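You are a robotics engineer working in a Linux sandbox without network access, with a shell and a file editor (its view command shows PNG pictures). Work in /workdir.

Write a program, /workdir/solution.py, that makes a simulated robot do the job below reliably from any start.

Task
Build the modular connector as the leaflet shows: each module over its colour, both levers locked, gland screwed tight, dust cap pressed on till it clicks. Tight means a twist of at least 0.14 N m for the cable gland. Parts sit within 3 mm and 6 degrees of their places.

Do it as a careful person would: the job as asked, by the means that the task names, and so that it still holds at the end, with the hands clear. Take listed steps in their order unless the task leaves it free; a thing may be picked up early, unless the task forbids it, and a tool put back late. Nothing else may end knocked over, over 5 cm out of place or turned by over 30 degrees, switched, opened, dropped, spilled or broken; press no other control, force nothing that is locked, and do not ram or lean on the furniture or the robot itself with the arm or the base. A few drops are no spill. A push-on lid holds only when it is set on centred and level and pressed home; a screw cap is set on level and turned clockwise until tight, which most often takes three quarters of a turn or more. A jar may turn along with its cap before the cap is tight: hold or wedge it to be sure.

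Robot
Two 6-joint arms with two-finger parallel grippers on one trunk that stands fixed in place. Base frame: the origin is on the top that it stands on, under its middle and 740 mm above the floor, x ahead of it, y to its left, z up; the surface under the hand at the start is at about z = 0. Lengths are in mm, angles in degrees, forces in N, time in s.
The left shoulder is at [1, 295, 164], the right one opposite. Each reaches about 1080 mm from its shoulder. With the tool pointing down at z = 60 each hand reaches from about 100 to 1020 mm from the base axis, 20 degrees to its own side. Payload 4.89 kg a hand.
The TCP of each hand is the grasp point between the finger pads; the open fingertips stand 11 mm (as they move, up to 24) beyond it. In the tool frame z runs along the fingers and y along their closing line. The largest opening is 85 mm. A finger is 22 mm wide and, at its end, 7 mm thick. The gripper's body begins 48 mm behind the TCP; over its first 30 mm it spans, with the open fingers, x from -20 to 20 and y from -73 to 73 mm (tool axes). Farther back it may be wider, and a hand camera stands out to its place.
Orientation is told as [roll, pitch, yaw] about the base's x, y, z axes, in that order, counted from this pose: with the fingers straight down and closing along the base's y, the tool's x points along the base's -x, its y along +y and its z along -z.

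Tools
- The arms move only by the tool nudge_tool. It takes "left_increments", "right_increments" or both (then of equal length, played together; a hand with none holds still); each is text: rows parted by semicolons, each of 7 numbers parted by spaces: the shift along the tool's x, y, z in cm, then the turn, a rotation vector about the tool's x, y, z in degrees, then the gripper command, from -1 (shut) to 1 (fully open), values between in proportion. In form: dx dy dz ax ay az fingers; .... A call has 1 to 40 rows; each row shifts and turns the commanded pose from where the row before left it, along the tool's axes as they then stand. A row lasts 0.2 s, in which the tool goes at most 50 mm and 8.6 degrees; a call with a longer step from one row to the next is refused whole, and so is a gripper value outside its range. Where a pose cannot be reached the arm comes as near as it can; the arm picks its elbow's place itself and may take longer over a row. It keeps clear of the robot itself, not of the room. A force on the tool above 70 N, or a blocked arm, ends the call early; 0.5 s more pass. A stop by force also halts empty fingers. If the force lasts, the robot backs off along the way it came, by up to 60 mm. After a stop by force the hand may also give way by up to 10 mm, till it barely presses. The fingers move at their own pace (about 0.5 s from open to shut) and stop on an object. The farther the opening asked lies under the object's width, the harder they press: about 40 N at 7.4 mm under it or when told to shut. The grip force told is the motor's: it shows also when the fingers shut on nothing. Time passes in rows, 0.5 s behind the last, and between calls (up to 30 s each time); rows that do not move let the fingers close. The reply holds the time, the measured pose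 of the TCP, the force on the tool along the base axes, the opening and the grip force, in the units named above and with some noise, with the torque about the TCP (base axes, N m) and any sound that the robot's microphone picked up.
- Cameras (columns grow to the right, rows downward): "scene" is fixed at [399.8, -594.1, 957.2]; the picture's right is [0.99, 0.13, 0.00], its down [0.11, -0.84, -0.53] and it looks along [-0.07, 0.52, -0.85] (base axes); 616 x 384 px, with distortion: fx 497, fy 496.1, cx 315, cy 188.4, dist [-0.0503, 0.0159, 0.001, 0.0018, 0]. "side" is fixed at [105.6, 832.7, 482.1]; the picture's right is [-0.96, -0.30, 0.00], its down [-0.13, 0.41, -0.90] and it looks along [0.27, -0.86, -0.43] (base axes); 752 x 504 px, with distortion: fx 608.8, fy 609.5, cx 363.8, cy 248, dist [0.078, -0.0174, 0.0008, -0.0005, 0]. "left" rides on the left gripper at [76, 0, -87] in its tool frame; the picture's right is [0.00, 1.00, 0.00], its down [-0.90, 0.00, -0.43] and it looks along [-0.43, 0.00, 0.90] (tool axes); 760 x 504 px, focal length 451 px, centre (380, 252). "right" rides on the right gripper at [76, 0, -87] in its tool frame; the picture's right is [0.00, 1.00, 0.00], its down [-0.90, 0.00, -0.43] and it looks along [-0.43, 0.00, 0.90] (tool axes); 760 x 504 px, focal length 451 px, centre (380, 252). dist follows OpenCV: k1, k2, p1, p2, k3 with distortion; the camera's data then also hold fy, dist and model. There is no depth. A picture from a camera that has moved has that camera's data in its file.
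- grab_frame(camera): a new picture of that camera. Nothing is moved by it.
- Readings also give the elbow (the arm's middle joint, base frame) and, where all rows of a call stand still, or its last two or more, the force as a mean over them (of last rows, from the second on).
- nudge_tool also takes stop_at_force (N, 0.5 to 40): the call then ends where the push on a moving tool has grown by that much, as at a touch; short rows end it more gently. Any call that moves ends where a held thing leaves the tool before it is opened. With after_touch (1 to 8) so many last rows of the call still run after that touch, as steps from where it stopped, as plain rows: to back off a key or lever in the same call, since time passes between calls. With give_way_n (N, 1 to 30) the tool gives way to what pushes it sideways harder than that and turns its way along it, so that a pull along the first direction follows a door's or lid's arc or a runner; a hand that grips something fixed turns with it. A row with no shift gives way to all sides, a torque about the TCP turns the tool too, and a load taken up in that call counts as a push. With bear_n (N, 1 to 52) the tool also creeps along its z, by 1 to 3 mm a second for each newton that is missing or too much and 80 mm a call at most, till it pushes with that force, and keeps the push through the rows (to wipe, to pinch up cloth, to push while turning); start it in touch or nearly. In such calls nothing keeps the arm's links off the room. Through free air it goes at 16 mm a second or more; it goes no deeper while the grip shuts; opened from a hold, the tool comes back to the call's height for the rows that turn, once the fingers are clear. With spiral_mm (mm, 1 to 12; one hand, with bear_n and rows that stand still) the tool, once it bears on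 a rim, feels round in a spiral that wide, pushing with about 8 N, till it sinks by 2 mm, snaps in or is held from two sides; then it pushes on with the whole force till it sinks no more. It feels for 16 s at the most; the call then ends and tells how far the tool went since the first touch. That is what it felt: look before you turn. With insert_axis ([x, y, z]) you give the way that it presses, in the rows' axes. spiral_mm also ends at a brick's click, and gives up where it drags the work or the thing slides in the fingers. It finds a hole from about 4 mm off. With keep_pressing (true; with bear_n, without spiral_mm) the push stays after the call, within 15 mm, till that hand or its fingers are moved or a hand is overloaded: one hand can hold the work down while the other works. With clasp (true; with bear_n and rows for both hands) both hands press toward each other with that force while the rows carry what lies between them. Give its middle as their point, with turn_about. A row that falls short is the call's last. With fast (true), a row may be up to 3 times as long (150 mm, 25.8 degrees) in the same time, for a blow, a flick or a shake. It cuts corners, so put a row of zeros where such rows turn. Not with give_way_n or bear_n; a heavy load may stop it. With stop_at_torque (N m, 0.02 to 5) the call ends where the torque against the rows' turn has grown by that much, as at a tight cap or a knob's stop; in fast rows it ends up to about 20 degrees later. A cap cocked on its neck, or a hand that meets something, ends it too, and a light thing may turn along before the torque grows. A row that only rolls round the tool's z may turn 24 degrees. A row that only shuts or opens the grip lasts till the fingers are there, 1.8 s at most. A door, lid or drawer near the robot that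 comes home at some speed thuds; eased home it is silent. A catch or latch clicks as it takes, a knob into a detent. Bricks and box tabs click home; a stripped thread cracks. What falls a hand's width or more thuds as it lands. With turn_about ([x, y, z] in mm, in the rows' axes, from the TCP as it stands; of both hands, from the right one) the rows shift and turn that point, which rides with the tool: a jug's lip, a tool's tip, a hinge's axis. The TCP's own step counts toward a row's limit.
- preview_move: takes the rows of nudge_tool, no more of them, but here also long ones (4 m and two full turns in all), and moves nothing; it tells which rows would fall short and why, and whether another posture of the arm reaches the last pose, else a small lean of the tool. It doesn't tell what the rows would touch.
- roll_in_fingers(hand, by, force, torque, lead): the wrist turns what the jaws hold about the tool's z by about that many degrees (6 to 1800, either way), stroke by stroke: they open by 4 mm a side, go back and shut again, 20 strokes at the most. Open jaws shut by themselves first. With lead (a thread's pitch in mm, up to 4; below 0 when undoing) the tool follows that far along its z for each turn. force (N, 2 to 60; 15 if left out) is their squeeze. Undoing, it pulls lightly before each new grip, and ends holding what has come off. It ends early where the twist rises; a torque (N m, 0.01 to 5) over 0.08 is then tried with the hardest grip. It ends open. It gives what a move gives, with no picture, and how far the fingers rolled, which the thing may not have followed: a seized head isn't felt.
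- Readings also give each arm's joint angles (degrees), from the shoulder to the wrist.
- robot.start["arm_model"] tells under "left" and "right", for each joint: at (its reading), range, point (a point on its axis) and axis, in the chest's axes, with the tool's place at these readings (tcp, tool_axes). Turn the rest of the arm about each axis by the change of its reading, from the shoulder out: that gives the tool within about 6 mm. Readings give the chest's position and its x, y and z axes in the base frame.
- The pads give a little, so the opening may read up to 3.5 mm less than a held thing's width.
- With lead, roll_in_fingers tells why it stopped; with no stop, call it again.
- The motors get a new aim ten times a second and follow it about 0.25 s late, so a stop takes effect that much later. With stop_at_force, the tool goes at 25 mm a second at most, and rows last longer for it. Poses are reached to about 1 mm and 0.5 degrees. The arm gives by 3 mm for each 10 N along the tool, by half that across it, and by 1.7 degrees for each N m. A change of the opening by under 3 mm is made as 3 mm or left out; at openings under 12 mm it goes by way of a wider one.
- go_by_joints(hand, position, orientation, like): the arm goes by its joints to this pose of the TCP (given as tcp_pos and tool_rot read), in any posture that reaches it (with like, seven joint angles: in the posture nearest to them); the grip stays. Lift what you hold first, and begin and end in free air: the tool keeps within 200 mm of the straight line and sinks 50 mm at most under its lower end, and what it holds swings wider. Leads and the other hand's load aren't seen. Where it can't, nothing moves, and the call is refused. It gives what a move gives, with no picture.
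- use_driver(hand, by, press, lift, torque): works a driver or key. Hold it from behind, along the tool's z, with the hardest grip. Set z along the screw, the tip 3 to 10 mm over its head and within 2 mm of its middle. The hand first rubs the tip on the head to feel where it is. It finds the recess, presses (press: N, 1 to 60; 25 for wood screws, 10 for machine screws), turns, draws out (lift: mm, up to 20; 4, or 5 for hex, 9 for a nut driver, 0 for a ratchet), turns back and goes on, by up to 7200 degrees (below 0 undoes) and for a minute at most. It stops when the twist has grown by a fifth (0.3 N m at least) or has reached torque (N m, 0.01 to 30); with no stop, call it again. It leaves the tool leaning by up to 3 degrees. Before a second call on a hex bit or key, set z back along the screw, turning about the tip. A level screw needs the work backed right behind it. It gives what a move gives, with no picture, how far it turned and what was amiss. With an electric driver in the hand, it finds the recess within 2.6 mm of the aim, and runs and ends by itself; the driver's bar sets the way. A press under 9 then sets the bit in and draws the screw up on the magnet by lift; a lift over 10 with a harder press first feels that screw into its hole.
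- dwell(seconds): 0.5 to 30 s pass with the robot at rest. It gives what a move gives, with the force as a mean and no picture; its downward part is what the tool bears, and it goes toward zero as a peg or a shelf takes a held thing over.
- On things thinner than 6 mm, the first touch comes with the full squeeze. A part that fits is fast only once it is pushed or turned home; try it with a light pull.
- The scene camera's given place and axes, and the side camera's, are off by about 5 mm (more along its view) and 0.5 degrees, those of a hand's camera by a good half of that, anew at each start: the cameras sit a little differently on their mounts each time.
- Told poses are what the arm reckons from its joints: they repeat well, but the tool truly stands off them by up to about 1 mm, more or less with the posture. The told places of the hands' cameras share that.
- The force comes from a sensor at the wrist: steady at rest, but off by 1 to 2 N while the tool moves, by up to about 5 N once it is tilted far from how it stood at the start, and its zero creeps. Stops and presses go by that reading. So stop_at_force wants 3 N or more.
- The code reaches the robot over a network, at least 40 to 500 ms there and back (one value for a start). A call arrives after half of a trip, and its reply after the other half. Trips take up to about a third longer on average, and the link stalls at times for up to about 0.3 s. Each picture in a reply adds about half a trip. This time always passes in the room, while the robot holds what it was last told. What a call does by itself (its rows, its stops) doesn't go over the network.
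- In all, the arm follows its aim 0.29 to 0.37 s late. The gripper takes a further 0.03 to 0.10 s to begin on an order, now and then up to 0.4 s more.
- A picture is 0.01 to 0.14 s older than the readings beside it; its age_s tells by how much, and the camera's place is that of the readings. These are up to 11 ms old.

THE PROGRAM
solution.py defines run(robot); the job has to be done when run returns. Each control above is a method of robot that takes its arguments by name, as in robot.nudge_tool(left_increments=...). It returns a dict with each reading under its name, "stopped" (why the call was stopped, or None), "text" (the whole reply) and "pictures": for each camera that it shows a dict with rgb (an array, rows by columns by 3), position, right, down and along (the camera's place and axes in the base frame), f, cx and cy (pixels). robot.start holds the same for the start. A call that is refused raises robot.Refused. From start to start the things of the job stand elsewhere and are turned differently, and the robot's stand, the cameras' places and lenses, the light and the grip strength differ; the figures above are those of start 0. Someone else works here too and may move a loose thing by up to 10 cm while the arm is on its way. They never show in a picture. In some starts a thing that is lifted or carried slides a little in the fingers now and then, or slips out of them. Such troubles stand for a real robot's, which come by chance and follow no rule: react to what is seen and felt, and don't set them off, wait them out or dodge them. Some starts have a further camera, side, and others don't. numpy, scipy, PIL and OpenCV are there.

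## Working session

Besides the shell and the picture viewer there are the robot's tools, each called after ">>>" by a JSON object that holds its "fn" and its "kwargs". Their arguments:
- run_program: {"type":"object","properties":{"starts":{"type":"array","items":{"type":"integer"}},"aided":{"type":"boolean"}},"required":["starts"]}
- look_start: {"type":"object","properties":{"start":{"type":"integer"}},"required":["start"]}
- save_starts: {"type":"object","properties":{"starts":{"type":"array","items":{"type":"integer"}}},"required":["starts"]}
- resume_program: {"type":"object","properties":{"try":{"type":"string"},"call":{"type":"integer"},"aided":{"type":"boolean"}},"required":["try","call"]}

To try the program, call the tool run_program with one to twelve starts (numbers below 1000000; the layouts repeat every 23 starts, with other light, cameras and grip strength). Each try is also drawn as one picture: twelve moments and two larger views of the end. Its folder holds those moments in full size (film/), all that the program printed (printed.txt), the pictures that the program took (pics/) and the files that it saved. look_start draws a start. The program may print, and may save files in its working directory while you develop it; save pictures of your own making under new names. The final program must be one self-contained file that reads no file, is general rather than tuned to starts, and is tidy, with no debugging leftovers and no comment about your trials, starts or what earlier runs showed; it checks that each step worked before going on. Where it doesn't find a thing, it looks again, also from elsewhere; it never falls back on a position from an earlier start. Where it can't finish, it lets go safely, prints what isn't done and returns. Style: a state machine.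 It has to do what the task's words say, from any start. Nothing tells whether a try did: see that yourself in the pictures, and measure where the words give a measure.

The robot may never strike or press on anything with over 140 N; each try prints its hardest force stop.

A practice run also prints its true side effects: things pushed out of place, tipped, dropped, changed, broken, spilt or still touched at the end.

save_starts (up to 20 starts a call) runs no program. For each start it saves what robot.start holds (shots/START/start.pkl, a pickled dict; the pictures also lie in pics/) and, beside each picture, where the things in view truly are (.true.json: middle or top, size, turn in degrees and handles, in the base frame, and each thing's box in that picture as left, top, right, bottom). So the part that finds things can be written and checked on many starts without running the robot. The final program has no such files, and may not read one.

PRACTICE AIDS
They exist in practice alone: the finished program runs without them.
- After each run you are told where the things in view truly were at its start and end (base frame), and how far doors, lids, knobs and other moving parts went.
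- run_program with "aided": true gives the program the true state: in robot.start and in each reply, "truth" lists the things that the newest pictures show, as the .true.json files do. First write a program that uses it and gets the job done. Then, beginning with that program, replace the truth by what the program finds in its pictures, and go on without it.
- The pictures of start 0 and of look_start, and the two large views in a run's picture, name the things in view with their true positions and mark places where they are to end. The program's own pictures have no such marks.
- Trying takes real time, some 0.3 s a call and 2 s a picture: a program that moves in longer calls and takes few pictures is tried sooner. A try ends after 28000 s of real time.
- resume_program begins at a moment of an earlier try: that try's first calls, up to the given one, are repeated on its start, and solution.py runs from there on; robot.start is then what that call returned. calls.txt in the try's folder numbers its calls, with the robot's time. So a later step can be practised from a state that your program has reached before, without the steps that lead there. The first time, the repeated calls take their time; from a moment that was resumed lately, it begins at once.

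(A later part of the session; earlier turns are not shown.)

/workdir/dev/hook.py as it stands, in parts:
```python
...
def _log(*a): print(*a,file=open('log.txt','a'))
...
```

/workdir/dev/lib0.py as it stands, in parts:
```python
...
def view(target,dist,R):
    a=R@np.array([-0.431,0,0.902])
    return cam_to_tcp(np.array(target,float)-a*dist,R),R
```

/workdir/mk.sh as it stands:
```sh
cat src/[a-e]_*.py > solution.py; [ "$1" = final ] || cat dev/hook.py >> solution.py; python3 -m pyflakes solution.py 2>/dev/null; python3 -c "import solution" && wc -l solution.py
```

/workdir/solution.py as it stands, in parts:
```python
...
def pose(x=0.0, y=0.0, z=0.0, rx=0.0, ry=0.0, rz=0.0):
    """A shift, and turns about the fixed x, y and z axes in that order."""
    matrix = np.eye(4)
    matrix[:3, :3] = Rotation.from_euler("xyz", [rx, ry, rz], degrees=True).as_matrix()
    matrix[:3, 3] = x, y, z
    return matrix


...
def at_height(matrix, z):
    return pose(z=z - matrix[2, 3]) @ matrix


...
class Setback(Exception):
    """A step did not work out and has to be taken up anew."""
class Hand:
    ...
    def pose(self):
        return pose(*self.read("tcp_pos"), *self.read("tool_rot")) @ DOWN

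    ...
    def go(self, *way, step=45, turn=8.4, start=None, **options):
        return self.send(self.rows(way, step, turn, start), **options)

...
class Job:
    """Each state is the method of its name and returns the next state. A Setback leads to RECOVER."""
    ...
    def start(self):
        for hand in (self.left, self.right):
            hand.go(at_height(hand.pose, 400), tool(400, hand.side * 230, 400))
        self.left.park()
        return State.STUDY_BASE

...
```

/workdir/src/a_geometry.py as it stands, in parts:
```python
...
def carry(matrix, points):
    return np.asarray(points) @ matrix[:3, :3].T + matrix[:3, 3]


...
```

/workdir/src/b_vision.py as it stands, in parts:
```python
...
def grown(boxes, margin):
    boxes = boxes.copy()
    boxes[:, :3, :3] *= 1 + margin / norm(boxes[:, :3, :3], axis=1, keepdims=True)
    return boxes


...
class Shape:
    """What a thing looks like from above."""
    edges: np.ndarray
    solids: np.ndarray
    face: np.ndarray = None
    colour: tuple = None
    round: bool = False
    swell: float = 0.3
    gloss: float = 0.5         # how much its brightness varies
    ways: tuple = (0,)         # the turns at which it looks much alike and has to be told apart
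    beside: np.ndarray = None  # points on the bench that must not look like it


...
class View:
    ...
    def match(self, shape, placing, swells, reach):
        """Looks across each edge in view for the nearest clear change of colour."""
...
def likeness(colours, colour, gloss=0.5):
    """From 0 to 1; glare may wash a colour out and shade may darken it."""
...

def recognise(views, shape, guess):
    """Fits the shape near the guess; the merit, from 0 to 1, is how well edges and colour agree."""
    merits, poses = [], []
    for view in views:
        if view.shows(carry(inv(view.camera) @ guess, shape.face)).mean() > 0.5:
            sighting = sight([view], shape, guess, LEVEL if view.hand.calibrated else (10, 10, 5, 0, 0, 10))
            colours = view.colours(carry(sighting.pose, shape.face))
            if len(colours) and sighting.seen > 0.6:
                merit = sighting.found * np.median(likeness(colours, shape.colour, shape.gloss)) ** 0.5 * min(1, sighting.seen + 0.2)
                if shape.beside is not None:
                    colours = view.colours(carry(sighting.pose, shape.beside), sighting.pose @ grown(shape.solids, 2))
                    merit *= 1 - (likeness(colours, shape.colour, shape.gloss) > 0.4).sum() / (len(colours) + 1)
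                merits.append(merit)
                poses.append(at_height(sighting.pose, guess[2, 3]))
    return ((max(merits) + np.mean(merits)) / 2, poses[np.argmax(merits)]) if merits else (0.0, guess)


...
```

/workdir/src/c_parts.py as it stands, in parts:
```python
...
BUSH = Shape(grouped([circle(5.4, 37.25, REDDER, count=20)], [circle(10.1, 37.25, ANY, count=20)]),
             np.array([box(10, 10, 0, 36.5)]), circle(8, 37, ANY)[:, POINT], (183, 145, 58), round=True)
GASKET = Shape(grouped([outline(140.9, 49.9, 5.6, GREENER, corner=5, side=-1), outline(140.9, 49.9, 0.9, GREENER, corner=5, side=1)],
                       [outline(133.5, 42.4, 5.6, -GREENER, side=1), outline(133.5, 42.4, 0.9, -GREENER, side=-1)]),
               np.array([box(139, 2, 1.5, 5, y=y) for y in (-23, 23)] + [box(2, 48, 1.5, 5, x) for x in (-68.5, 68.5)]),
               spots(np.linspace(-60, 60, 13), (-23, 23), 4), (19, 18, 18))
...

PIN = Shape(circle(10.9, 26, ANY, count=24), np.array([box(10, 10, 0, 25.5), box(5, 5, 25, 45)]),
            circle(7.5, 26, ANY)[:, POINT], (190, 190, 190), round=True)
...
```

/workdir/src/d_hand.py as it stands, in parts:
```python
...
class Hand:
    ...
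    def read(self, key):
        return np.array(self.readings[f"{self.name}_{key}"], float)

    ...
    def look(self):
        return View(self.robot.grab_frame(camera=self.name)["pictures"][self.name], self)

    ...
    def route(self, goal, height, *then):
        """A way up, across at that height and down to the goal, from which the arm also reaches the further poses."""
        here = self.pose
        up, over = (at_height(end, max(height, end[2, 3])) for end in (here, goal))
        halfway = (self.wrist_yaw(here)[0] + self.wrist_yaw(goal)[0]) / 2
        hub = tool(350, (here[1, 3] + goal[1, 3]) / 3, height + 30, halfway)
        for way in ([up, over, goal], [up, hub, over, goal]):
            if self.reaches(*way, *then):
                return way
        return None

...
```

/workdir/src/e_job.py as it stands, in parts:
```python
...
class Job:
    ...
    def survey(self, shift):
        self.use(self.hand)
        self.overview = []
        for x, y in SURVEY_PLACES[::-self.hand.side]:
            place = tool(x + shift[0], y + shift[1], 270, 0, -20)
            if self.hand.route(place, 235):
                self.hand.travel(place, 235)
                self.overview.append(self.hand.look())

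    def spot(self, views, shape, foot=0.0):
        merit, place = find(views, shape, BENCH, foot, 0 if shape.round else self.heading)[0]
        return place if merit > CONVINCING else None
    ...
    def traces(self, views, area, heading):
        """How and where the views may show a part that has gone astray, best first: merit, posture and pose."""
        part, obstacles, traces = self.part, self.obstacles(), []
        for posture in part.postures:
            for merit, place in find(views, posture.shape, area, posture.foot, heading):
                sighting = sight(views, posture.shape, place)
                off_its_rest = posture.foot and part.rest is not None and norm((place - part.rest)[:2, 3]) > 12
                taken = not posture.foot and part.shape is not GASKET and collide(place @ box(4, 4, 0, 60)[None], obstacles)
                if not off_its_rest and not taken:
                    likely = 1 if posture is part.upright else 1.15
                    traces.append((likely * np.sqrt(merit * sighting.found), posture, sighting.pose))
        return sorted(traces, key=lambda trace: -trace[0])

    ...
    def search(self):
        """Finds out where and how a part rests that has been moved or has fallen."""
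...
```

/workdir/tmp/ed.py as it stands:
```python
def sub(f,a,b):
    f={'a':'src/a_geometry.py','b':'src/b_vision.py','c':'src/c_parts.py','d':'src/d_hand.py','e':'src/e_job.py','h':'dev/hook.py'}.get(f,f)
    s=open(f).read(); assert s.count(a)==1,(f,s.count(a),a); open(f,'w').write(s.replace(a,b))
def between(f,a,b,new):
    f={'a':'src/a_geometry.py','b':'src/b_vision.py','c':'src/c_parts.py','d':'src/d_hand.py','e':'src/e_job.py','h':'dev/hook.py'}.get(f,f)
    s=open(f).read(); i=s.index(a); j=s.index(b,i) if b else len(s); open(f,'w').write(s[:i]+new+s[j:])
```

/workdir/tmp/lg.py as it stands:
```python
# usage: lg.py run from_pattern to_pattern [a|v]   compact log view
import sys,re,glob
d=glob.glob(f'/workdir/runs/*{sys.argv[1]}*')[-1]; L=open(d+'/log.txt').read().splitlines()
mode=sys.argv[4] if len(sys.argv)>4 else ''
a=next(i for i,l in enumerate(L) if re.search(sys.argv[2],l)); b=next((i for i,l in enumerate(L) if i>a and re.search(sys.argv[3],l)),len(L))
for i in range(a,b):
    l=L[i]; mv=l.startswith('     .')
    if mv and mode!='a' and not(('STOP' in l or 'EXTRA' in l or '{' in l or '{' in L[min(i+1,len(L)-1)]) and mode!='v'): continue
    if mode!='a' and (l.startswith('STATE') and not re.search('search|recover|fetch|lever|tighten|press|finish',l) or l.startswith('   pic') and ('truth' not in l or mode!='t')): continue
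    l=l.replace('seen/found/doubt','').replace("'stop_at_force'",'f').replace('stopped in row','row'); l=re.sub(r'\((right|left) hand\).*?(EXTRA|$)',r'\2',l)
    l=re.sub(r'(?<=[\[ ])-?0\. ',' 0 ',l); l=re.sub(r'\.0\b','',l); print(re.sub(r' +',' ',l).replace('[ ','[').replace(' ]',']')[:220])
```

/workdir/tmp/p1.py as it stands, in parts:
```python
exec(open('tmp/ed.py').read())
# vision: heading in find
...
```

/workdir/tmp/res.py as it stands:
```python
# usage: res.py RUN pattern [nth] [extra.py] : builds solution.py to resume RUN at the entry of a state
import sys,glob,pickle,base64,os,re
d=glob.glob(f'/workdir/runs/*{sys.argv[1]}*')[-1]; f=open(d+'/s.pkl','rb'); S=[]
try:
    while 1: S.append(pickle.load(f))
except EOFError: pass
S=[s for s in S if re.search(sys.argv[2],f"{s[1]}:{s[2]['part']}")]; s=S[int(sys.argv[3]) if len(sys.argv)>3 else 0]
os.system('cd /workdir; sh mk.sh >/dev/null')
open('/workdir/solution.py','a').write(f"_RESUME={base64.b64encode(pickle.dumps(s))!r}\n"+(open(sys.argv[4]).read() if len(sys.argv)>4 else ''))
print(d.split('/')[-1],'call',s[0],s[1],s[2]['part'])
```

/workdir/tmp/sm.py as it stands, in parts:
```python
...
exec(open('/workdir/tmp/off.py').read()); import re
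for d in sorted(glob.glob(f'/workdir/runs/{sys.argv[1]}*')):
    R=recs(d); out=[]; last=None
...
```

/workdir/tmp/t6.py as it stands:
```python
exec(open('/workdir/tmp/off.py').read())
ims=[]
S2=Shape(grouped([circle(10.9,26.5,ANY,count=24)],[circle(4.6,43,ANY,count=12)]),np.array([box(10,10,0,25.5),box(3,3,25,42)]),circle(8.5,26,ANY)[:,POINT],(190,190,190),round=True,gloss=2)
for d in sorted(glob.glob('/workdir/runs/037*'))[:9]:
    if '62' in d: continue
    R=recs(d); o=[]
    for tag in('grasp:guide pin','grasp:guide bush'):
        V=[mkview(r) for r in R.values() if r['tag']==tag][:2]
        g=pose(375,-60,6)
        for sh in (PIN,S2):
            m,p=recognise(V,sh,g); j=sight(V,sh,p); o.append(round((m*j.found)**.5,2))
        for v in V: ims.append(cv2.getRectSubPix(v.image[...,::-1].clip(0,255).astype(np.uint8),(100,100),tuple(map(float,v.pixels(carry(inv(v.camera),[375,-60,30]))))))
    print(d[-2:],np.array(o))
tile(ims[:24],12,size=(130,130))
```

```bash
cd /workdir && sed -i 's/PIN = Shape(circle(10.9, 26, ANY, count=24)/PIN = Shape(circle(10.9, 26, -BRIGHTER, count=24)/' src/c_parts.py && python3 tmp/t6.py | cut -c1-9,15-19 | tr '\n' ' '
cat > dev/x5.py <<'EOF'

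# development: lets chosen parts fall once, early in the carry, to practise the recovery
_rng=None; _dropped=set()
_aim=Job.aim
def _drop_aim(J):
    global _rng
    P,H=J.part,J.hand
    if _rng is None: _rng=np.random.default_rng(int(abs(J.robot.start['left_tcp_pos'][0]*10+J.robot.start['right_tcp_pos'][1]*7))+_SEED)
    if any(k in P.name for k in _DROP) and P.name not in _dropped:
        _dropped.add(P.name); rng=_rng; H.holding=False
        t=rng.uniform(15,45); a=rng.uniform(0,6.28)
        if P.long: t*=.3
        d=(45,0) if P.shape in(PIN,BUSH) else H.pose[:2,1]*45 if P.shape is GASKET else (0,0)
        H.go(at_height(pose(*d)@H.pose,rng.uniform(75,130))@pose(rx=t*np.cos(a)*.7,ry=t*np.sin(a)*.7)); H.opening=H.width+(20 if P.shape is GASKET else 8)
        H.go(pose(*rng.normal(0,8,2),25)@H.pose,H.pose,step=12); _log('DROPPED',P.name)
        raise Setback('dropped on purpose')
    return _aim(J)
Job.aim=_drop_aim
EOF
sh mk.sh; (cat dev/x5.py; echo "_DROP=('black','blue','yellow','cap','gland'); _SEED=0") >> solution.py; sed -i 's/>2200/>1800/' dev/hook.py
```

```text
50 [0.75 0.32  63 [0.85 0.19  64 [0.73 0.18  65 [0.89 0.25  66 [0.95 0.39  67 [0.63 0.22  68 [0.95 0.16  69 [0.75 0.21  1533 solution.py
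```

>>> {"fn": "run_program", "kwargs": {"starts": [62,68], "aided": true}}

```text
start 62: the program crashed; ended at 572 s after 443 calls; force stops 0; side effects: none; picture: runs/040_start62/film.png
truly, at the start (base frame, mm): base housing middle [259.0, -25.0, 17.0], turned -79.0 degrees; module frame middle [173.0, 153.0, 13.0], turned -99.0 degrees; guide pin middle [375.0, -60.0, 29.0], turned -90.0 degrees; guide bush middle [375.0, -100.0, 25.0], turned -90.0 degrees; power module middle [386.0, -170.0, 18.0], turned -79.0 degrees; pin module middle [242.0, -194.0, 18.0], turned -75.0 degrees; air module middle [322.0, -222.0, 18.0], turned -102.0 degrees; signal module middle [219.0, -317.0, 18.0], turned -113.0 degrees; control module middle [441.0, -255.0, 18.0], turned -102.0 degrees; earth module middle [181.0, -237.0, 18.0], turned -76.0 degrees; profile gasket middle [306.0, 163.0, 11.0], turned -1.0 degrees; connector hood middle [451.0, 252.0, 29.0], turned -80.0 degrees; cable gland middle [176.0, 362.0, 23.0], turned -77.0 degrees; dust cap middle [337.0, 53.0, 7.0], turned -58.0 degrees; leaflet middle [619.0, 70.0, 133.0], turned -88.0 degrees; parts carton middle [695.0, -420.0, 75.0], turned -92.0 degrees
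truly, at the end (base frame, mm): base housing middle [259.0, -25.0, 17.0], turned -79.0 degrees; module frame middle [259.0, -26.0, 37.0], turned -79.0 degrees; guide pin middle [248.0, 32.0, 55.0], turned -79.0 degrees; guide bush middle [270.0, -84.0, 51.0], turned -79.0 degrees; power module middle [251.0, 17.0, 47.0], turned 101.0 degrees; pin module middle [254.0, 0.0, 47.0], turned -79.0 degrees; air module middle [258.0, -17.0, 47.0], turned -79.0 degrees; signal module middle [261.0, -34.0, 47.0], turned -79.0 degrees; control module middle [321.0, -294.0, 8.0], turned 53.0 degrees; earth module middle [181.0, -237.0, 18.0], turned -76.0 degrees; profile gasket middle [306.0, 163.0, 11.0], turned -1.0 degrees; connector hood middle [452.0, 251.0, 29.0], turned -80.0 degrees; cable gland middle [176.0, 362.0, 23.0], turned -77.0 degrees; dust cap middle [337.0, 53.0, 7.0], turned -58.0 degrees; right locking lever middle [276.0, -109.0, 16.0], turned to -0.0 degrees (shut 0.0, open 52.0); parts carton middle [695.0, -420.0, 75.0], turned -92.0 degrees
truly, parts that move: right locking lever turns from 0 (shut) to 52 (open) degrees: -0 at the start, -0 to -0 on the way, -0 at the end; left locking lever turns from 0 (shut) to 52 (open) degrees: -0 at the start, -0 to -0 on the way, -0 at the end
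Traceback (most recent call last):
  File "solution.py", line 1533, in run
    J.run(); _log('END',_D['clock'],_D['n'],_D['pic'])
    ~~~~~^^
  File "solution.py", line 843, in run
    state = getattr(self, state.name.lower())()
  File "solution.py", line 1524, in g
    try: return f(s)
                ~^^^
  File "solution.py", line 1127, in search
    for guess in self.guesses():
                 ~~~~~~~~~~~~^^
  File "solution.py", line 984, in guesses
    for merit, _, place in self.traces(self.overview, BENCH, self.heading):
                           ~~~~~~~~~~~^^^^^^^^^^^^^^^^^^^^^^^^^^^^^^^^^^^^
  File "solution.py", line 1499, in _traces
    r=_tr(J,*a); _log('    traces',[(round(float(m),2),J.part.postures.index(q),_p6(p)[[0,1,5]].round().tolist()) for m,q,p in r[:3]]); return r
  File "solution.py", line 969, in traces
    for merit, place in find(views, posture.shape, area, posture.foot, heading):
                        ~~~~^^^^^^^^^^^^^^^^^^^^^^^^^^^^^^^^^^^^^^^^^^^^^^^^^^^
  File "solution.py", line 1496, in find
    r=_find(*a,**k); _D['state'].startswith('search') or _log('    find',[(round(float(m),2),_p6(p)[[0,1,5]].round().tolist()) for m,p in r[:2]]); return r
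  File "solution.py", line 398, in find
    for guess in candidates(views, shape, area, foot, heading) for way in shape.ways]
                 ~~~~~~~~~~^^^^^^^^^^^^^^^^^^^^^^^^^^^^^^^^^^^
  File "solution.py", line 349, in candidates
    maps = [cv2.GaussianBlur(layer, None, 0.7) for layer in np.float32(maps / np.maximum(cover, 1))]
                                                            ~~~~~~~~~~^^^^^^^^^^^^^^^^^^^^^^^^^^^^^
TypeError: 'numpy.float32' object is not iterable

start 68: the program crashed; ended at 574 s after 361 calls; force stops 0; side effects: none; picture: runs/040_start68/film.png
truly, at the start (base frame, mm): base housing middle [256.0, -25.0, 17.0], turned -87.0 degrees; module frame middle [191.0, 231.0, 13.0], turned -125.0 degrees; guide pin middle [375.0, -60.0, 29.0], turned -90.0 degrees; guide bush middle [375.0, -100.0, 25.0], turned -90.0 degrees; power module middle [321.0, -145.0, 18.0], turned -64.0 degrees; pin module middle [305.0, -208.0, 18.0], turned -59.0 degrees; air module middle [369.0, -350.0, 18.0], turned -126.0 degrees; signal module middle [220.0, -329.0, 18.0], turned -69.0 degrees; control module middle [390.0, -281.0, 18.0], turned -102.0 degrees; earth module middle [220.0, -187.0, 18.0], turned -129.0 degrees; profile gasket middle [383.0, 132.0, 11.0], turned 2.0 degrees; connector hood middle [391.0, 267.0, 29.0], turned -82.0 degrees; cable gland middle [358.0, 376.0, 23.0], turned -92.0 degrees; dust cap middle [318.0, 35.0, 7.0], turned -55.0 degrees; parts carton middle [695.0, -420.0, 75.0], turned -92.0 degrees; leaflet middle [655.0, -6.0, 133.0], turned -111.0 degrees
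truly, at the end (base frame, mm): base housing middle [256.0, -26.0, 17.0], turned -86.0 degrees; module frame middle [256.0, -26.0, 37.0], turned -86.0 degrees; guide pin middle [252.0, 33.0, 55.0], turned -86.0 degrees; guide bush middle [259.0, -86.0, 51.0], turned -86.0 degrees; power module middle [253.0, 17.0, 47.0], turned -86.0 degrees; pin module middle [254.0, -1.0, 47.0], turned -86.0 degrees; air module middle [287.0, -193.0, 8.0], turned 173.0 degrees; signal module middle [220.0, -329.0, 18.0], turned -69.0 degrees; control module middle [390.0, -281.0, 18.0], turned -102.0 degrees; earth module middle [220.0, -187.0, 18.0], turned -129.0 degrees; profile gasket middle [383.0, 132.0, 11.0], turned 2.0 degrees; connector hood middle [391.0, 267.0, 29.0], turned -82.0 degrees; cable gland middle [358.0, 376.0, 23.0], turned -92.0 degrees; dust cap middle [318.0, 35.0, 7.0], turned -55.0 degrees; right locking lever middle [261.0, -111.0, 16.0], turned to -0.0 degrees (shut 0.0, open 52.0); parts carton middle [695.0, -420.0, 75.0], turned -92.0 degrees
truly, parts that move: right locking lever turns from 0 (shut) to 52 (open) degrees: -0 at the start, -0 to -0 on the way, -0 at the end; left locking lever turns from 0 (shut) to 52 (open) degrees: -0 at the start, -0 to -0 on the way, -0 at the end
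Traceback (most recent call last):
  File "solution.py", line 1533, in run
    J.run(); _log('END',_D['clock'],_D['n'],_D['pic'])
    ~~~~~^^
  File "solution.py", line 843, in run
    state = getattr(self, state.name.lower())()
  File "solution.py", line 1524, in g
    try: return f(s)
                ~^^^
  File "solution.py", line 1127, in search
    for guess in self.guesses():
                 ~~~~~~~~~~~~^^
  File "solution.py", line 984, in guesses
    for merit, _, place in self.traces(self.overview, BENCH, self.heading):
                           ~~~~~~~~~~~^^^^^^^^^^^^^^^^^^^^^^^^^^^^^^^^^^^^
  File "solution.py", line 1499, in _traces
    r=_tr(J,*a); _log('    traces',[(round(float(m),2),J.part.postures.index(q),_p6(p)[[0,1,5]].round().tolist()) for m,q,p in r[:3]]); return r
  File "solution.py", line 969, in traces
    for merit, place in find(views, posture.shape, area, posture.foot, heading):
                        ~~~~^^^^^^^^^^^^^^^^^^^^^^^^^^^^^^^^^^^^^^^^^^^^^^^^^^^
  File "solution.py", line 1496, in find
    r=_find(*a,**k); _D['state'].startswith('search') or _log('    find',[(round(float(m),2),_p6(p)[[0,1,5]].round().tolist()) for m,p in r[:2]]); return r
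  File "solution.py", line 398, in find
    for guess in candidates(views, shape, area, foot, heading) for way in shape.ways]
                 ~~~~~~~~~~^^^^^^^^^^^^^^^^^^^^^^^^^^^^^^^^^^^
  File "solution.py", line 349, in candidates
    maps = [cv2.GaussianBlur(layer, None, 0.7) for layer in np.float32(maps / np.maximum(cover, 1))]
                                                            ~~~~~~~~~~^^^^^^^^^^^^^^^^^^^^^^^^^^^^^
TypeError: 'numpy.float32' object is not iterable
```

```bash
cd /workdir; cat > tmp/rc.py <<'EOF'
# usage: rc.py runprefix [maxlines]: recovery digest
import sys,re,glob
for d in sorted(glob.glob(f'/workdir/runs/{sys.argv[1]}*')):
    print('==',d.split('/')[-1]); L=open(d+'/log.txt').read().splitlines(); st=''; out=[]; lastt=None
    for l in L:
        if l.startswith('STATE'):
            st=l.split()[1]
            if re.match('search|fetch|give|find_base|finish|shift',st): out.append('\n '+re.sub(r' t .*','',l[6:]).replace(' module','').replace(' call ','@'))
            elif st.startswith('grasp') and out and not out[-1].endswith('ok'): out.append(' grasp ok')
        elif l.startswith(('SETBACK','DROPPED')): out.append('\n !'+l[8:90].replace(' module','').replace('Setback',''))
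        elif l.startswith('    traces'):
            t=eval(l[10:]); out.append(' '+'|'.join(f"{m}p{q}{[int(v) for v in p]}".replace(' ','') for m,q,p in t[:2]))
        elif l.startswith('   pic') and 'truth' in l and st.startswith('search'):
            t=re.search(r'truth (.*) in tool',l).group(1).replace('.0','').replace(', ',',')
            if t!=lastt: out.append(' TRUE'+t); lastt=t
        elif l.startswith('     .') and 'EXTRA' in l and 'reach' in l: out.append(' [short:'+l.split('EXTRA')[1][60:130]+']')
    print(''.join(out)[:int(sys.argv[2]) if len(sys.argv)>2 else 3000])
EOF
python3 tmp/rc.py 040;  python3 tmp/lg.py 040_start68 'DROPPED blue' 'xxx' a | cut -c1-170 | tail -22;  python3 tmp/lg.py 040_start68 'fetch:black' 'grasp:black' a | cut -c1-170 | tail -32
```

```text
== 040_start62

 !black
 search:black@175 TRUE[505,-186,8] -9 tilt 88 0.93p1[507,-187,171]|0.72p2[538,22,-12] 0.78p1[505,-186,171]|0.68p1[505,-184,-9]
 fetch:black@211 grasp ok
 search:black@232 TRUE[466,-182,18] 86 tilt 0 0.71p0[466,-182,-95]|0.65p2[467,-182,-95] grasp ok
 !blue
 search:blue@308 TRUE[176,-118,8] -153 tilt 88 1.11p1[177,-119,-154]|0.72p1[178,-119,-60] 0.96p1[176,-118,-153]|0.67p1[177,-120,27]
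 fetch:blue@344 grasp ok
 !yellow [short:: 'row 1 (row 1: joint 3 at its end (1 is at the shoulder); short by 8]
 search:yellow@431
 !search:yellow TypeError("'numpy.float32' object is not iterable")
== 040_start68

 !black
 search:black@173 TRUE[282,-184,8] -144 tilt 88 0.91p1[281,-184,-144]|0.84p2[555,-26,-34] 0.79p1[281,-185,-145]|0.65p1[281,-185,129]
 fetch:black@209
 fetch:orange@209
 search:orange@213 TRUE[308,-212,18] -47 tilt 0 0.85p0[307,-212,-47]|0.69p2[300,-219,-47]
 search:black@225 TRUE[282,-184,8] -144 tilt 88 0.83p1[281,-185,-144]|0.64p1[281,-185,128]
 fetch:black@237
 fetch:orange@237
 search:black@257 0.81p1[281,-184,-144]|0.63p2[272,-189,-144]
 fetch:black@269 grasp ok [short:: 'row 3 (row 3: joint 3 at its end (1 is at the shoulder); short by 9]
 !blue [short:: 'row 1 (row 1: joint 3 at its end (1 is at the shoulder); short by 6]
 search:blue@349
 !search:blue TypeError("'numpy.float32' object is not iterable")
DROPPED blue module
STATE recover:blue module call 346 t 565.2
 . 347 566.8 l [366.5,-349.2,146.3] [-13.1,6.1,-125.5] [-0.4,0.8,0] T 0.02 w 58 0 
 . 348 568.1 l [366.2,-348.6,150.8] [-12.9,6,-125.4] [-0.6,1,-0.5] T 0.02 w 58 0.1 EXTRA {'left hand out of reach, approached as far as the arm can': 'row 1 (row 1: joint
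 . 349 569.3 l [366.2,-348.5,153] [-12.8,5.9,-125.4] [-0.6,1.1,-0.4] T 0.01 w 58 0.1 
STATE next:blue module call 349 t 569.3
STATE locate:blue module call 349 t 569.3
STATE search:blue module call 349 t 569.3
SETBACK search:blue module TypeError("'numpy.float32' object is not iterable")
 . 247 394.9 l [309.2,-216.3,79.9] [0.1,-0.1,-46.8] [0,0,0.4] T 0.02 w 52 0 
 . 248 396.4 l [309.4,-215.7,79.6] [0.1,-0.1,-46.3] [-0.3,0,0.5] T 0.02 w 52 0 
 . 249 398.9 l [308.6,-216.1,43.6] [0.1,-0.1,-46.3] [-0.1,0,0.9] T 0.02 w 52 0.1 {f: 8} 
 . 250 400.5 l [308.9,-216.2,43.8] [0.1,-0.2,-46.7] [-0.5,0,0.8] T 0.01 w 38 24.7 
 . 251 402.6 l [309.2,-215.5,152.9] [0.1,-0.1,-46.7] [-0.1,0.5,-0.6] T -0.01 w 38 24.8 
 . 254 405.9 l [381,-204.4,71.2] [0.1,-0.4,-76.6] [-0.2,0.2,0.6] T 0.02 w 38 25 
 . 255 408.9 l [381.2,-204.9,43.6] [0.2,-0.4,-76.5] [-1.3,1,5.2] T 0.04 w 38 25 {f: 5} 
 . 256 411 l [381.2,-204.9,43.6] [0.1,-0.4,-76.5] [-0.3,0.5,0.8] T 0.03 w 52 0 
 . 257 412.9 l [381,-204,86.1] [0.1,-0.4,-76.5] [-0.4,0.6,-0.4] T 0 w 52 0 
STATE next:orange module call 257 t 412.9
STATE locate:black module call 257 t 412.9
STATE search:black module call 257 t 412.9
 . 260 420.1 l [281.9,-171.4,105.3] [0.1,19.8,90.2] [-0.2,-0.3,1.1] T 0.05 w 84.8 0.1 
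 pic 55 call 261 truth [282, -184, 8] -144 tilt 88 in tool [-21.1 -0.2 95.8]
 . 264 425.6 l [295.1,-184.6,104.6] [-0.1,20.2,-0.3] [-0.3,0.5,0.7] T 0.06 w 84.8 0 
 pic 56 call 265 truth [282, -184, 8] -144 tilt 88 in tool [-21.1 0.7 95.2]
 . 268 431.1 l [281.1,-199.6,104.8] [0,20,-89.9] [-0.3,1.2,0.5] T 0 w 84.8 0.2 
 pic 57 call 269 truth [282, -184, 8] -144 tilt 88 in tool [-18.4 0.9 96.3]
 traces [(0.81, 1, [281, -184, -144]), (0.63, 2, [272, -189, -144]), (0.58, 1, [281, -184, 123])]
STATE fetch:black module call 269 t 431.1
 . 272 439.6 l [270.5,-191.9,185.9] [-0.5,-22,35.6] [-0.3,0.2,0.2] T -0.02 w 50.8 0.1 
 . 273 441.5 l [269.9,-191.2,61.5] [0.3,-22.2,35.6] [-0.1,0.1,0.5] T 0.01 w 50.8 0 
 . 274 442.9 l [270.3,-192,61.8] [-0.2,-22,35.8] [-0.2,0.2,0.9] T -0.01 w 50.8 0 
 . 275 445.4 l [270.3,-191.9,25.6] [-0.2,-22,35.8] [-0.4,0.5,0.7] T -0.02 w 50.8 0.1 {f: 8} 
 . 276 447.8 l [270.4,-191.9,26.1] [0.1,-21.7,35.6] [0.1,0.3,1.2] T 0 w 38 25 
 . 277 450 l [270,-192,153] [0.2,-21.6,35.6] [-0.4,0.5,-0.3] T -0.06 w 38 24.9 
 . 282 458.7 l [162.2,-97.9,58.9] [0.9,66.4,-83.4] [-1,2.5,-1.3] T -0.1 w 38 24.8 
 . 283 462 l [162,-97.4,31.2] [0.8,66.4,-83.4] [-0.9,2.4,-0.4] T -0.07 w 38 24.7 {f: 5} STOP row 10 
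 . 284 463.6 l [162,-97.4,31.1] [0.8,66.4,-83.4] [-0.9,1.9,-0.7] T -0.09 w 52 0.1 
 . 285 465.3 l [166.8,-137.7,48.7] [0.8,66.4,-83.4] [-1,2.6,-1.5] T -0.09 w 52 0.1 
STATE next:black module call 285 t 465.3
STATE locate:black module call 285 t 465.3
```

```bash
cd /workdir && cat > tmp/e.py <<'EOF'
exec(open('tmp/ed.py').read())
sub('d',"""        for way in ([up, over, goal], [up, hub, over, goal]):
""","""        for way in ([up, over, goal], [up, hub, over, goal], [at_height(here, max(here[2, 3], 130)), hub, over, goal]):
""")
sub('e',"""                self.overview.append(self.hand.look())
""","""                self.overview.append(self.hand.look())
        if not self.overview:
            raise Setback("the arm cannot get over the bench")
""")
sub('e',"likely = 1 if posture is part.upright else 1.15","likely = 1.15 if part.shape.round and posture is not part.upright else 1")
sub('b',"""                    colours = view.colours(carry(sighting.pose, shape.beside), sighting.pose @ grown(shape.solids, 2))
                    merit *= 1 - (likeness(colours, shape.colour, shape.gloss) > 0.4).sum() / (len(colours) + 1)
                merits.append(merit)
""","""                    merit *= stands_free(view, shape, sighting.pose)
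                merits.append(merit)
""")
sub('b',"def recognise(",'''def stands_free(view, shape, place):
    """From 0 to 1: how much of what lies round a thing is green bench, and how little of it looks like the thing."""
    colours = view.colours(carry(place, shape.beside), place @ grown(shape.solids, 2))
    bench, alike = colours[:, 0] < 0.8 * colours[:, 1], likeness(colours, shape.colour, shape.gloss) > 0.4
    return min(1, 0.4 + bench.mean()) * (1 - alike.mean()) if len(colours) else 0.0


def recognise(''')
sub('b',"# points on the bench that must not look like it","# points on the bench round it")
EOF
python3 tmp/e.py; python3 tmp/t4.py module,guide,gland,cap | awk '{print $1,$2,$(NF-3),$(NF-2)}' | head -0; python3 tmp/t4.py guide,gland,cap,green,black | sed 's/ modu*[le]*//' | paste - -;  (cat dev/x5.py; echo "_DROP=('cap','gland','gasket','green'); _SEED=0") > tmp/x.py; python3 tmp/res.py 040_start62 search:yellow 0 tmp/x.py
```

```text
47 guide pin  t 90 z 5 best1 0.26 0.76/0.49 d[ 0.2 -0.4]	57 guide pin  t 90 z 6 best1 0.23 0.59/0.40 d[1.2 0.4]
60 guide pin  t 90 z 6 best1 0.24 0.70/0.42 d[ 0.  -0.4]	47 guide bush t 90 z 6 best1 0.23 0.67/0.39 d[0.1 0. ]
57 guide bush t 90 z 6 best1 0.31 0.48/0.30 d[ 0.6 -0.2]	60 guide bush t 90 z 6 best1 0.17 0.62/0.25 d[ 0.3 -0.5]
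47 black t 88 z 8 best1 0.34 0.74/0.57 0.38 d[-0.9 -0.2]	53 black t 88 z 8 best1 0.42 0.75/0.58 0.40 d[-1.  -0.6]
57 black t 88 z 8 best1 0.35 0.69/0.59 0.43 d[ 0.6 -0.6]	60 black t 88 z 8 best1 0.28 0.86/0.61 0.31 d[0.2 0.8]
47 green t 88 z 8 best1 0.32 0.77/0.59 0.59 d[-0.8  0. ]	53 green t 88 z 8 best1 0.29 0.82/0.55 0.61 d[0.1 0.3]
57 green t180 z18 best2 0.42 0.37/0.32 0.64 d[1.  0.7]	60 green t180 z18 best2 0.44 0.26/0.25 0.87 d[ 0.9 -0.5]
47 cable glan t  0 z23 best0 0.84 0.04/0.04 d[-0.1 -0.7]	53 cable glan t  0 z23 best0 0.69 0.06/0.04 d[ 0.6 -0.2]
57 cable glan t  0 z23 best0 0.81 0.05/0.05 d[1.4 0.6]	60 cable glan t 93 z15 best1 0.28 0.48/0.29 d[-0.1  0. ]
47 dust cap   t180 z 7 best2 0.75 0.25/0.16 0.83 d[0.4 0.4]	53 dust cap   t 90 z12 best1 0.16 0.44/0.24 0.15 d[0.3 1.2]
57 dust cap   t  0 z 7 best0 0.63 0.19/0.17 0.43 d[ 1.3 -0. ]	60 dust cap   t180 z 7 best2 0.76 0.20/0.16 0.83 d[-0.1  0.6]
040_start62 call 431 search yellow module
```

>>> {"fn": "resume_program", "kwargs": {"try": "040_start62", "call": 431, "aided": true}}

```text
start 62: the program crashed; ended at 1402 s after 1370 calls; force stops 0; side effects: none; picture: runs/041_start62/film.png
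truly, at the start (base frame, mm): base housing middle [259.0, -25.0, 17.0], turned -79.0 degrees; module frame middle [173.0, 153.0, 13.0], turned -99.0 degrees; guide pin middle [375.0, -60.0, 29.0], turned -90.0 degrees; guide bush middle [375.0, -100.0, 25.0], turned -90.0 degrees; power module middle [386.0, -170.0, 18.0], turned -79.0 degrees; pin module middle [242.0, -194.0, 18.0], turned -75.0 degrees; air module middle [322.0, -222.0, 18.0], turned -102.0 degrees; signal module middle [219.0, -317.0, 18.0], turned -113.0 degrees; control module middle [441.0, -255.0, 18.0], turned -102.0 degrees; earth module middle [181.0, -237.0, 18.0], turned -76.0 degrees; profile gasket middle [306.0, 163.0, 11.0], turned -1.0 degrees; connector hood middle [451.0, 252.0, 29.0], turned -80.0 degrees; cable gland middle [176.0, 362.0, 23.0], turned -77.0 degrees; dust cap middle [337.0, 53.0, 7.0], turned -58.0 degrees; leaflet middle [619.0, 70.0, 133.0], turned -88.0 degrees; parts carton middle [695.0, -420.0, 75.0], turned -92.0 degrees
truly, at the end (base frame, mm): base housing middle [262.0, -25.0, 17.0], turned -79.0 degrees; module frame middle [262.0, -26.0, 37.0], turned -79.0 degrees; guide pin middle [251.0, 32.0, 55.0], turned -79.0 degrees; guide bush middle [273.0, -83.0, 51.0], turned -80.0 degrees; power module middle [255.0, 17.0, 47.0], turned 101.0 degrees; pin module middle [258.0, 0.0, 47.0], turned -79.0 degrees; air module middle [261.0, -17.0, 47.0], turned -80.0 degrees; signal module middle [264.0, -34.0, 47.0], turned -79.0 degrees; control module middle [267.0, -51.0, 47.0], turned -80.0 degrees; earth module middle [270.0, -69.0, 47.0], turned 100.0 degrees; profile gasket middle [263.0, -26.0, 37.0], turned -79.0 degrees; connector hood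 middle [263.0, -25.0, 69.0], turned -79.0 degrees; cable gland middle [176.0, 362.0, 23.0], turned -77.0 degrees; dust cap middle [361.0, 59.0, 7.0], turned -58.0 degrees; right locking lever middle [275.0, -96.0, 48.0], turned to 52.0 degrees (shut 0.0, open 52.0); left locking lever middle [249.0, 45.0, 48.0], turned to 52.0 degrees (shut 0.0, open 52.0)
truly, parts that move: right locking lever turns from 0 (shut) to 52 (open) degrees: -0 at the start, -0 to 52 on the way, 52 at the end; left locking lever turns from 0 (shut) to 52 (open) degrees: -0 at the start, -0 to 52 on the way, 52 at the end
call limit
```

```bash
cd /workdir; python3 tmp/rc.py 041 5000
```

```text
== 041_start62

 search:yellow@431 TRUE[321,-294,8] 53 tilt 88 0.97p1[322,-295,53]|0.66p1[322,-296,-41] 0.85p1[321,-294,53]|0.66p1[323,-295,-127]
 fetch:yellow@471 grasp ok
 !green
 search:green@551 TRUE[123,-233,8] -6 tilt 88 0.89p1[124,-233,174]|0.63p1[123,-233,83] 0.84p1[123,-233,174]|0.59p1[122,-233,-6]
 fetch:green@587
 search:green@636 TRUE[180,-160,8] -36 tilt 88 0.79p1[180,-160,144]|0.61p2[170,-155,145]
 fetch:green@648 grasp ok
 !gasket
 search:gasket@707 TRUE[294,114,3] -1 tilt 0 0.83p1[293,114,-1]|0.44p1[297,114,-1]
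 fetch:gasket@719 grasp ok
 fetch:cable gland@902
 fetch:dust cap@1098
 fetch:cable gland@1168
 fetch:dust cap@1364
 fetch:cable gland@1432
 fetch:dust cap@1628
 !fetch:dust cap ('no hand can get at it')
 fetch:cable gland@1683
```

```bash
cd /workdir && ls && wc -l src/*.py dev/hook.py && ls runs 2>/dev/null | tail -20; cat mk.sh
```

```text
bak
dev
mk.sh
pics
runs
shots
solution.py
src
start0
tmp
   68 src/a_geometry.py
  337 src/b_vision.py
  191 src/c_parts.py
  191 src/d_hand.py
  677 src/e_job.py
   77 dev/hook.py
 1541 total
036_start47
036_start50
036_start53
036_start57
036_start60
037_start50
037_start62
037_start63
037_start64
037_start65
037_start66
037_start67
037_start68
037_start69
037_start70
038_start50
039_start50
040_start62
040_start68
041_start62
cat src/[a-e]_*.py > solution.py; [ "$1" = final ] || cat dev/hook.py >> solution.py; python3 -m pyflakes solution.py 2>/dev/null; python3 -c "import solution" && wc -l solution.py
```

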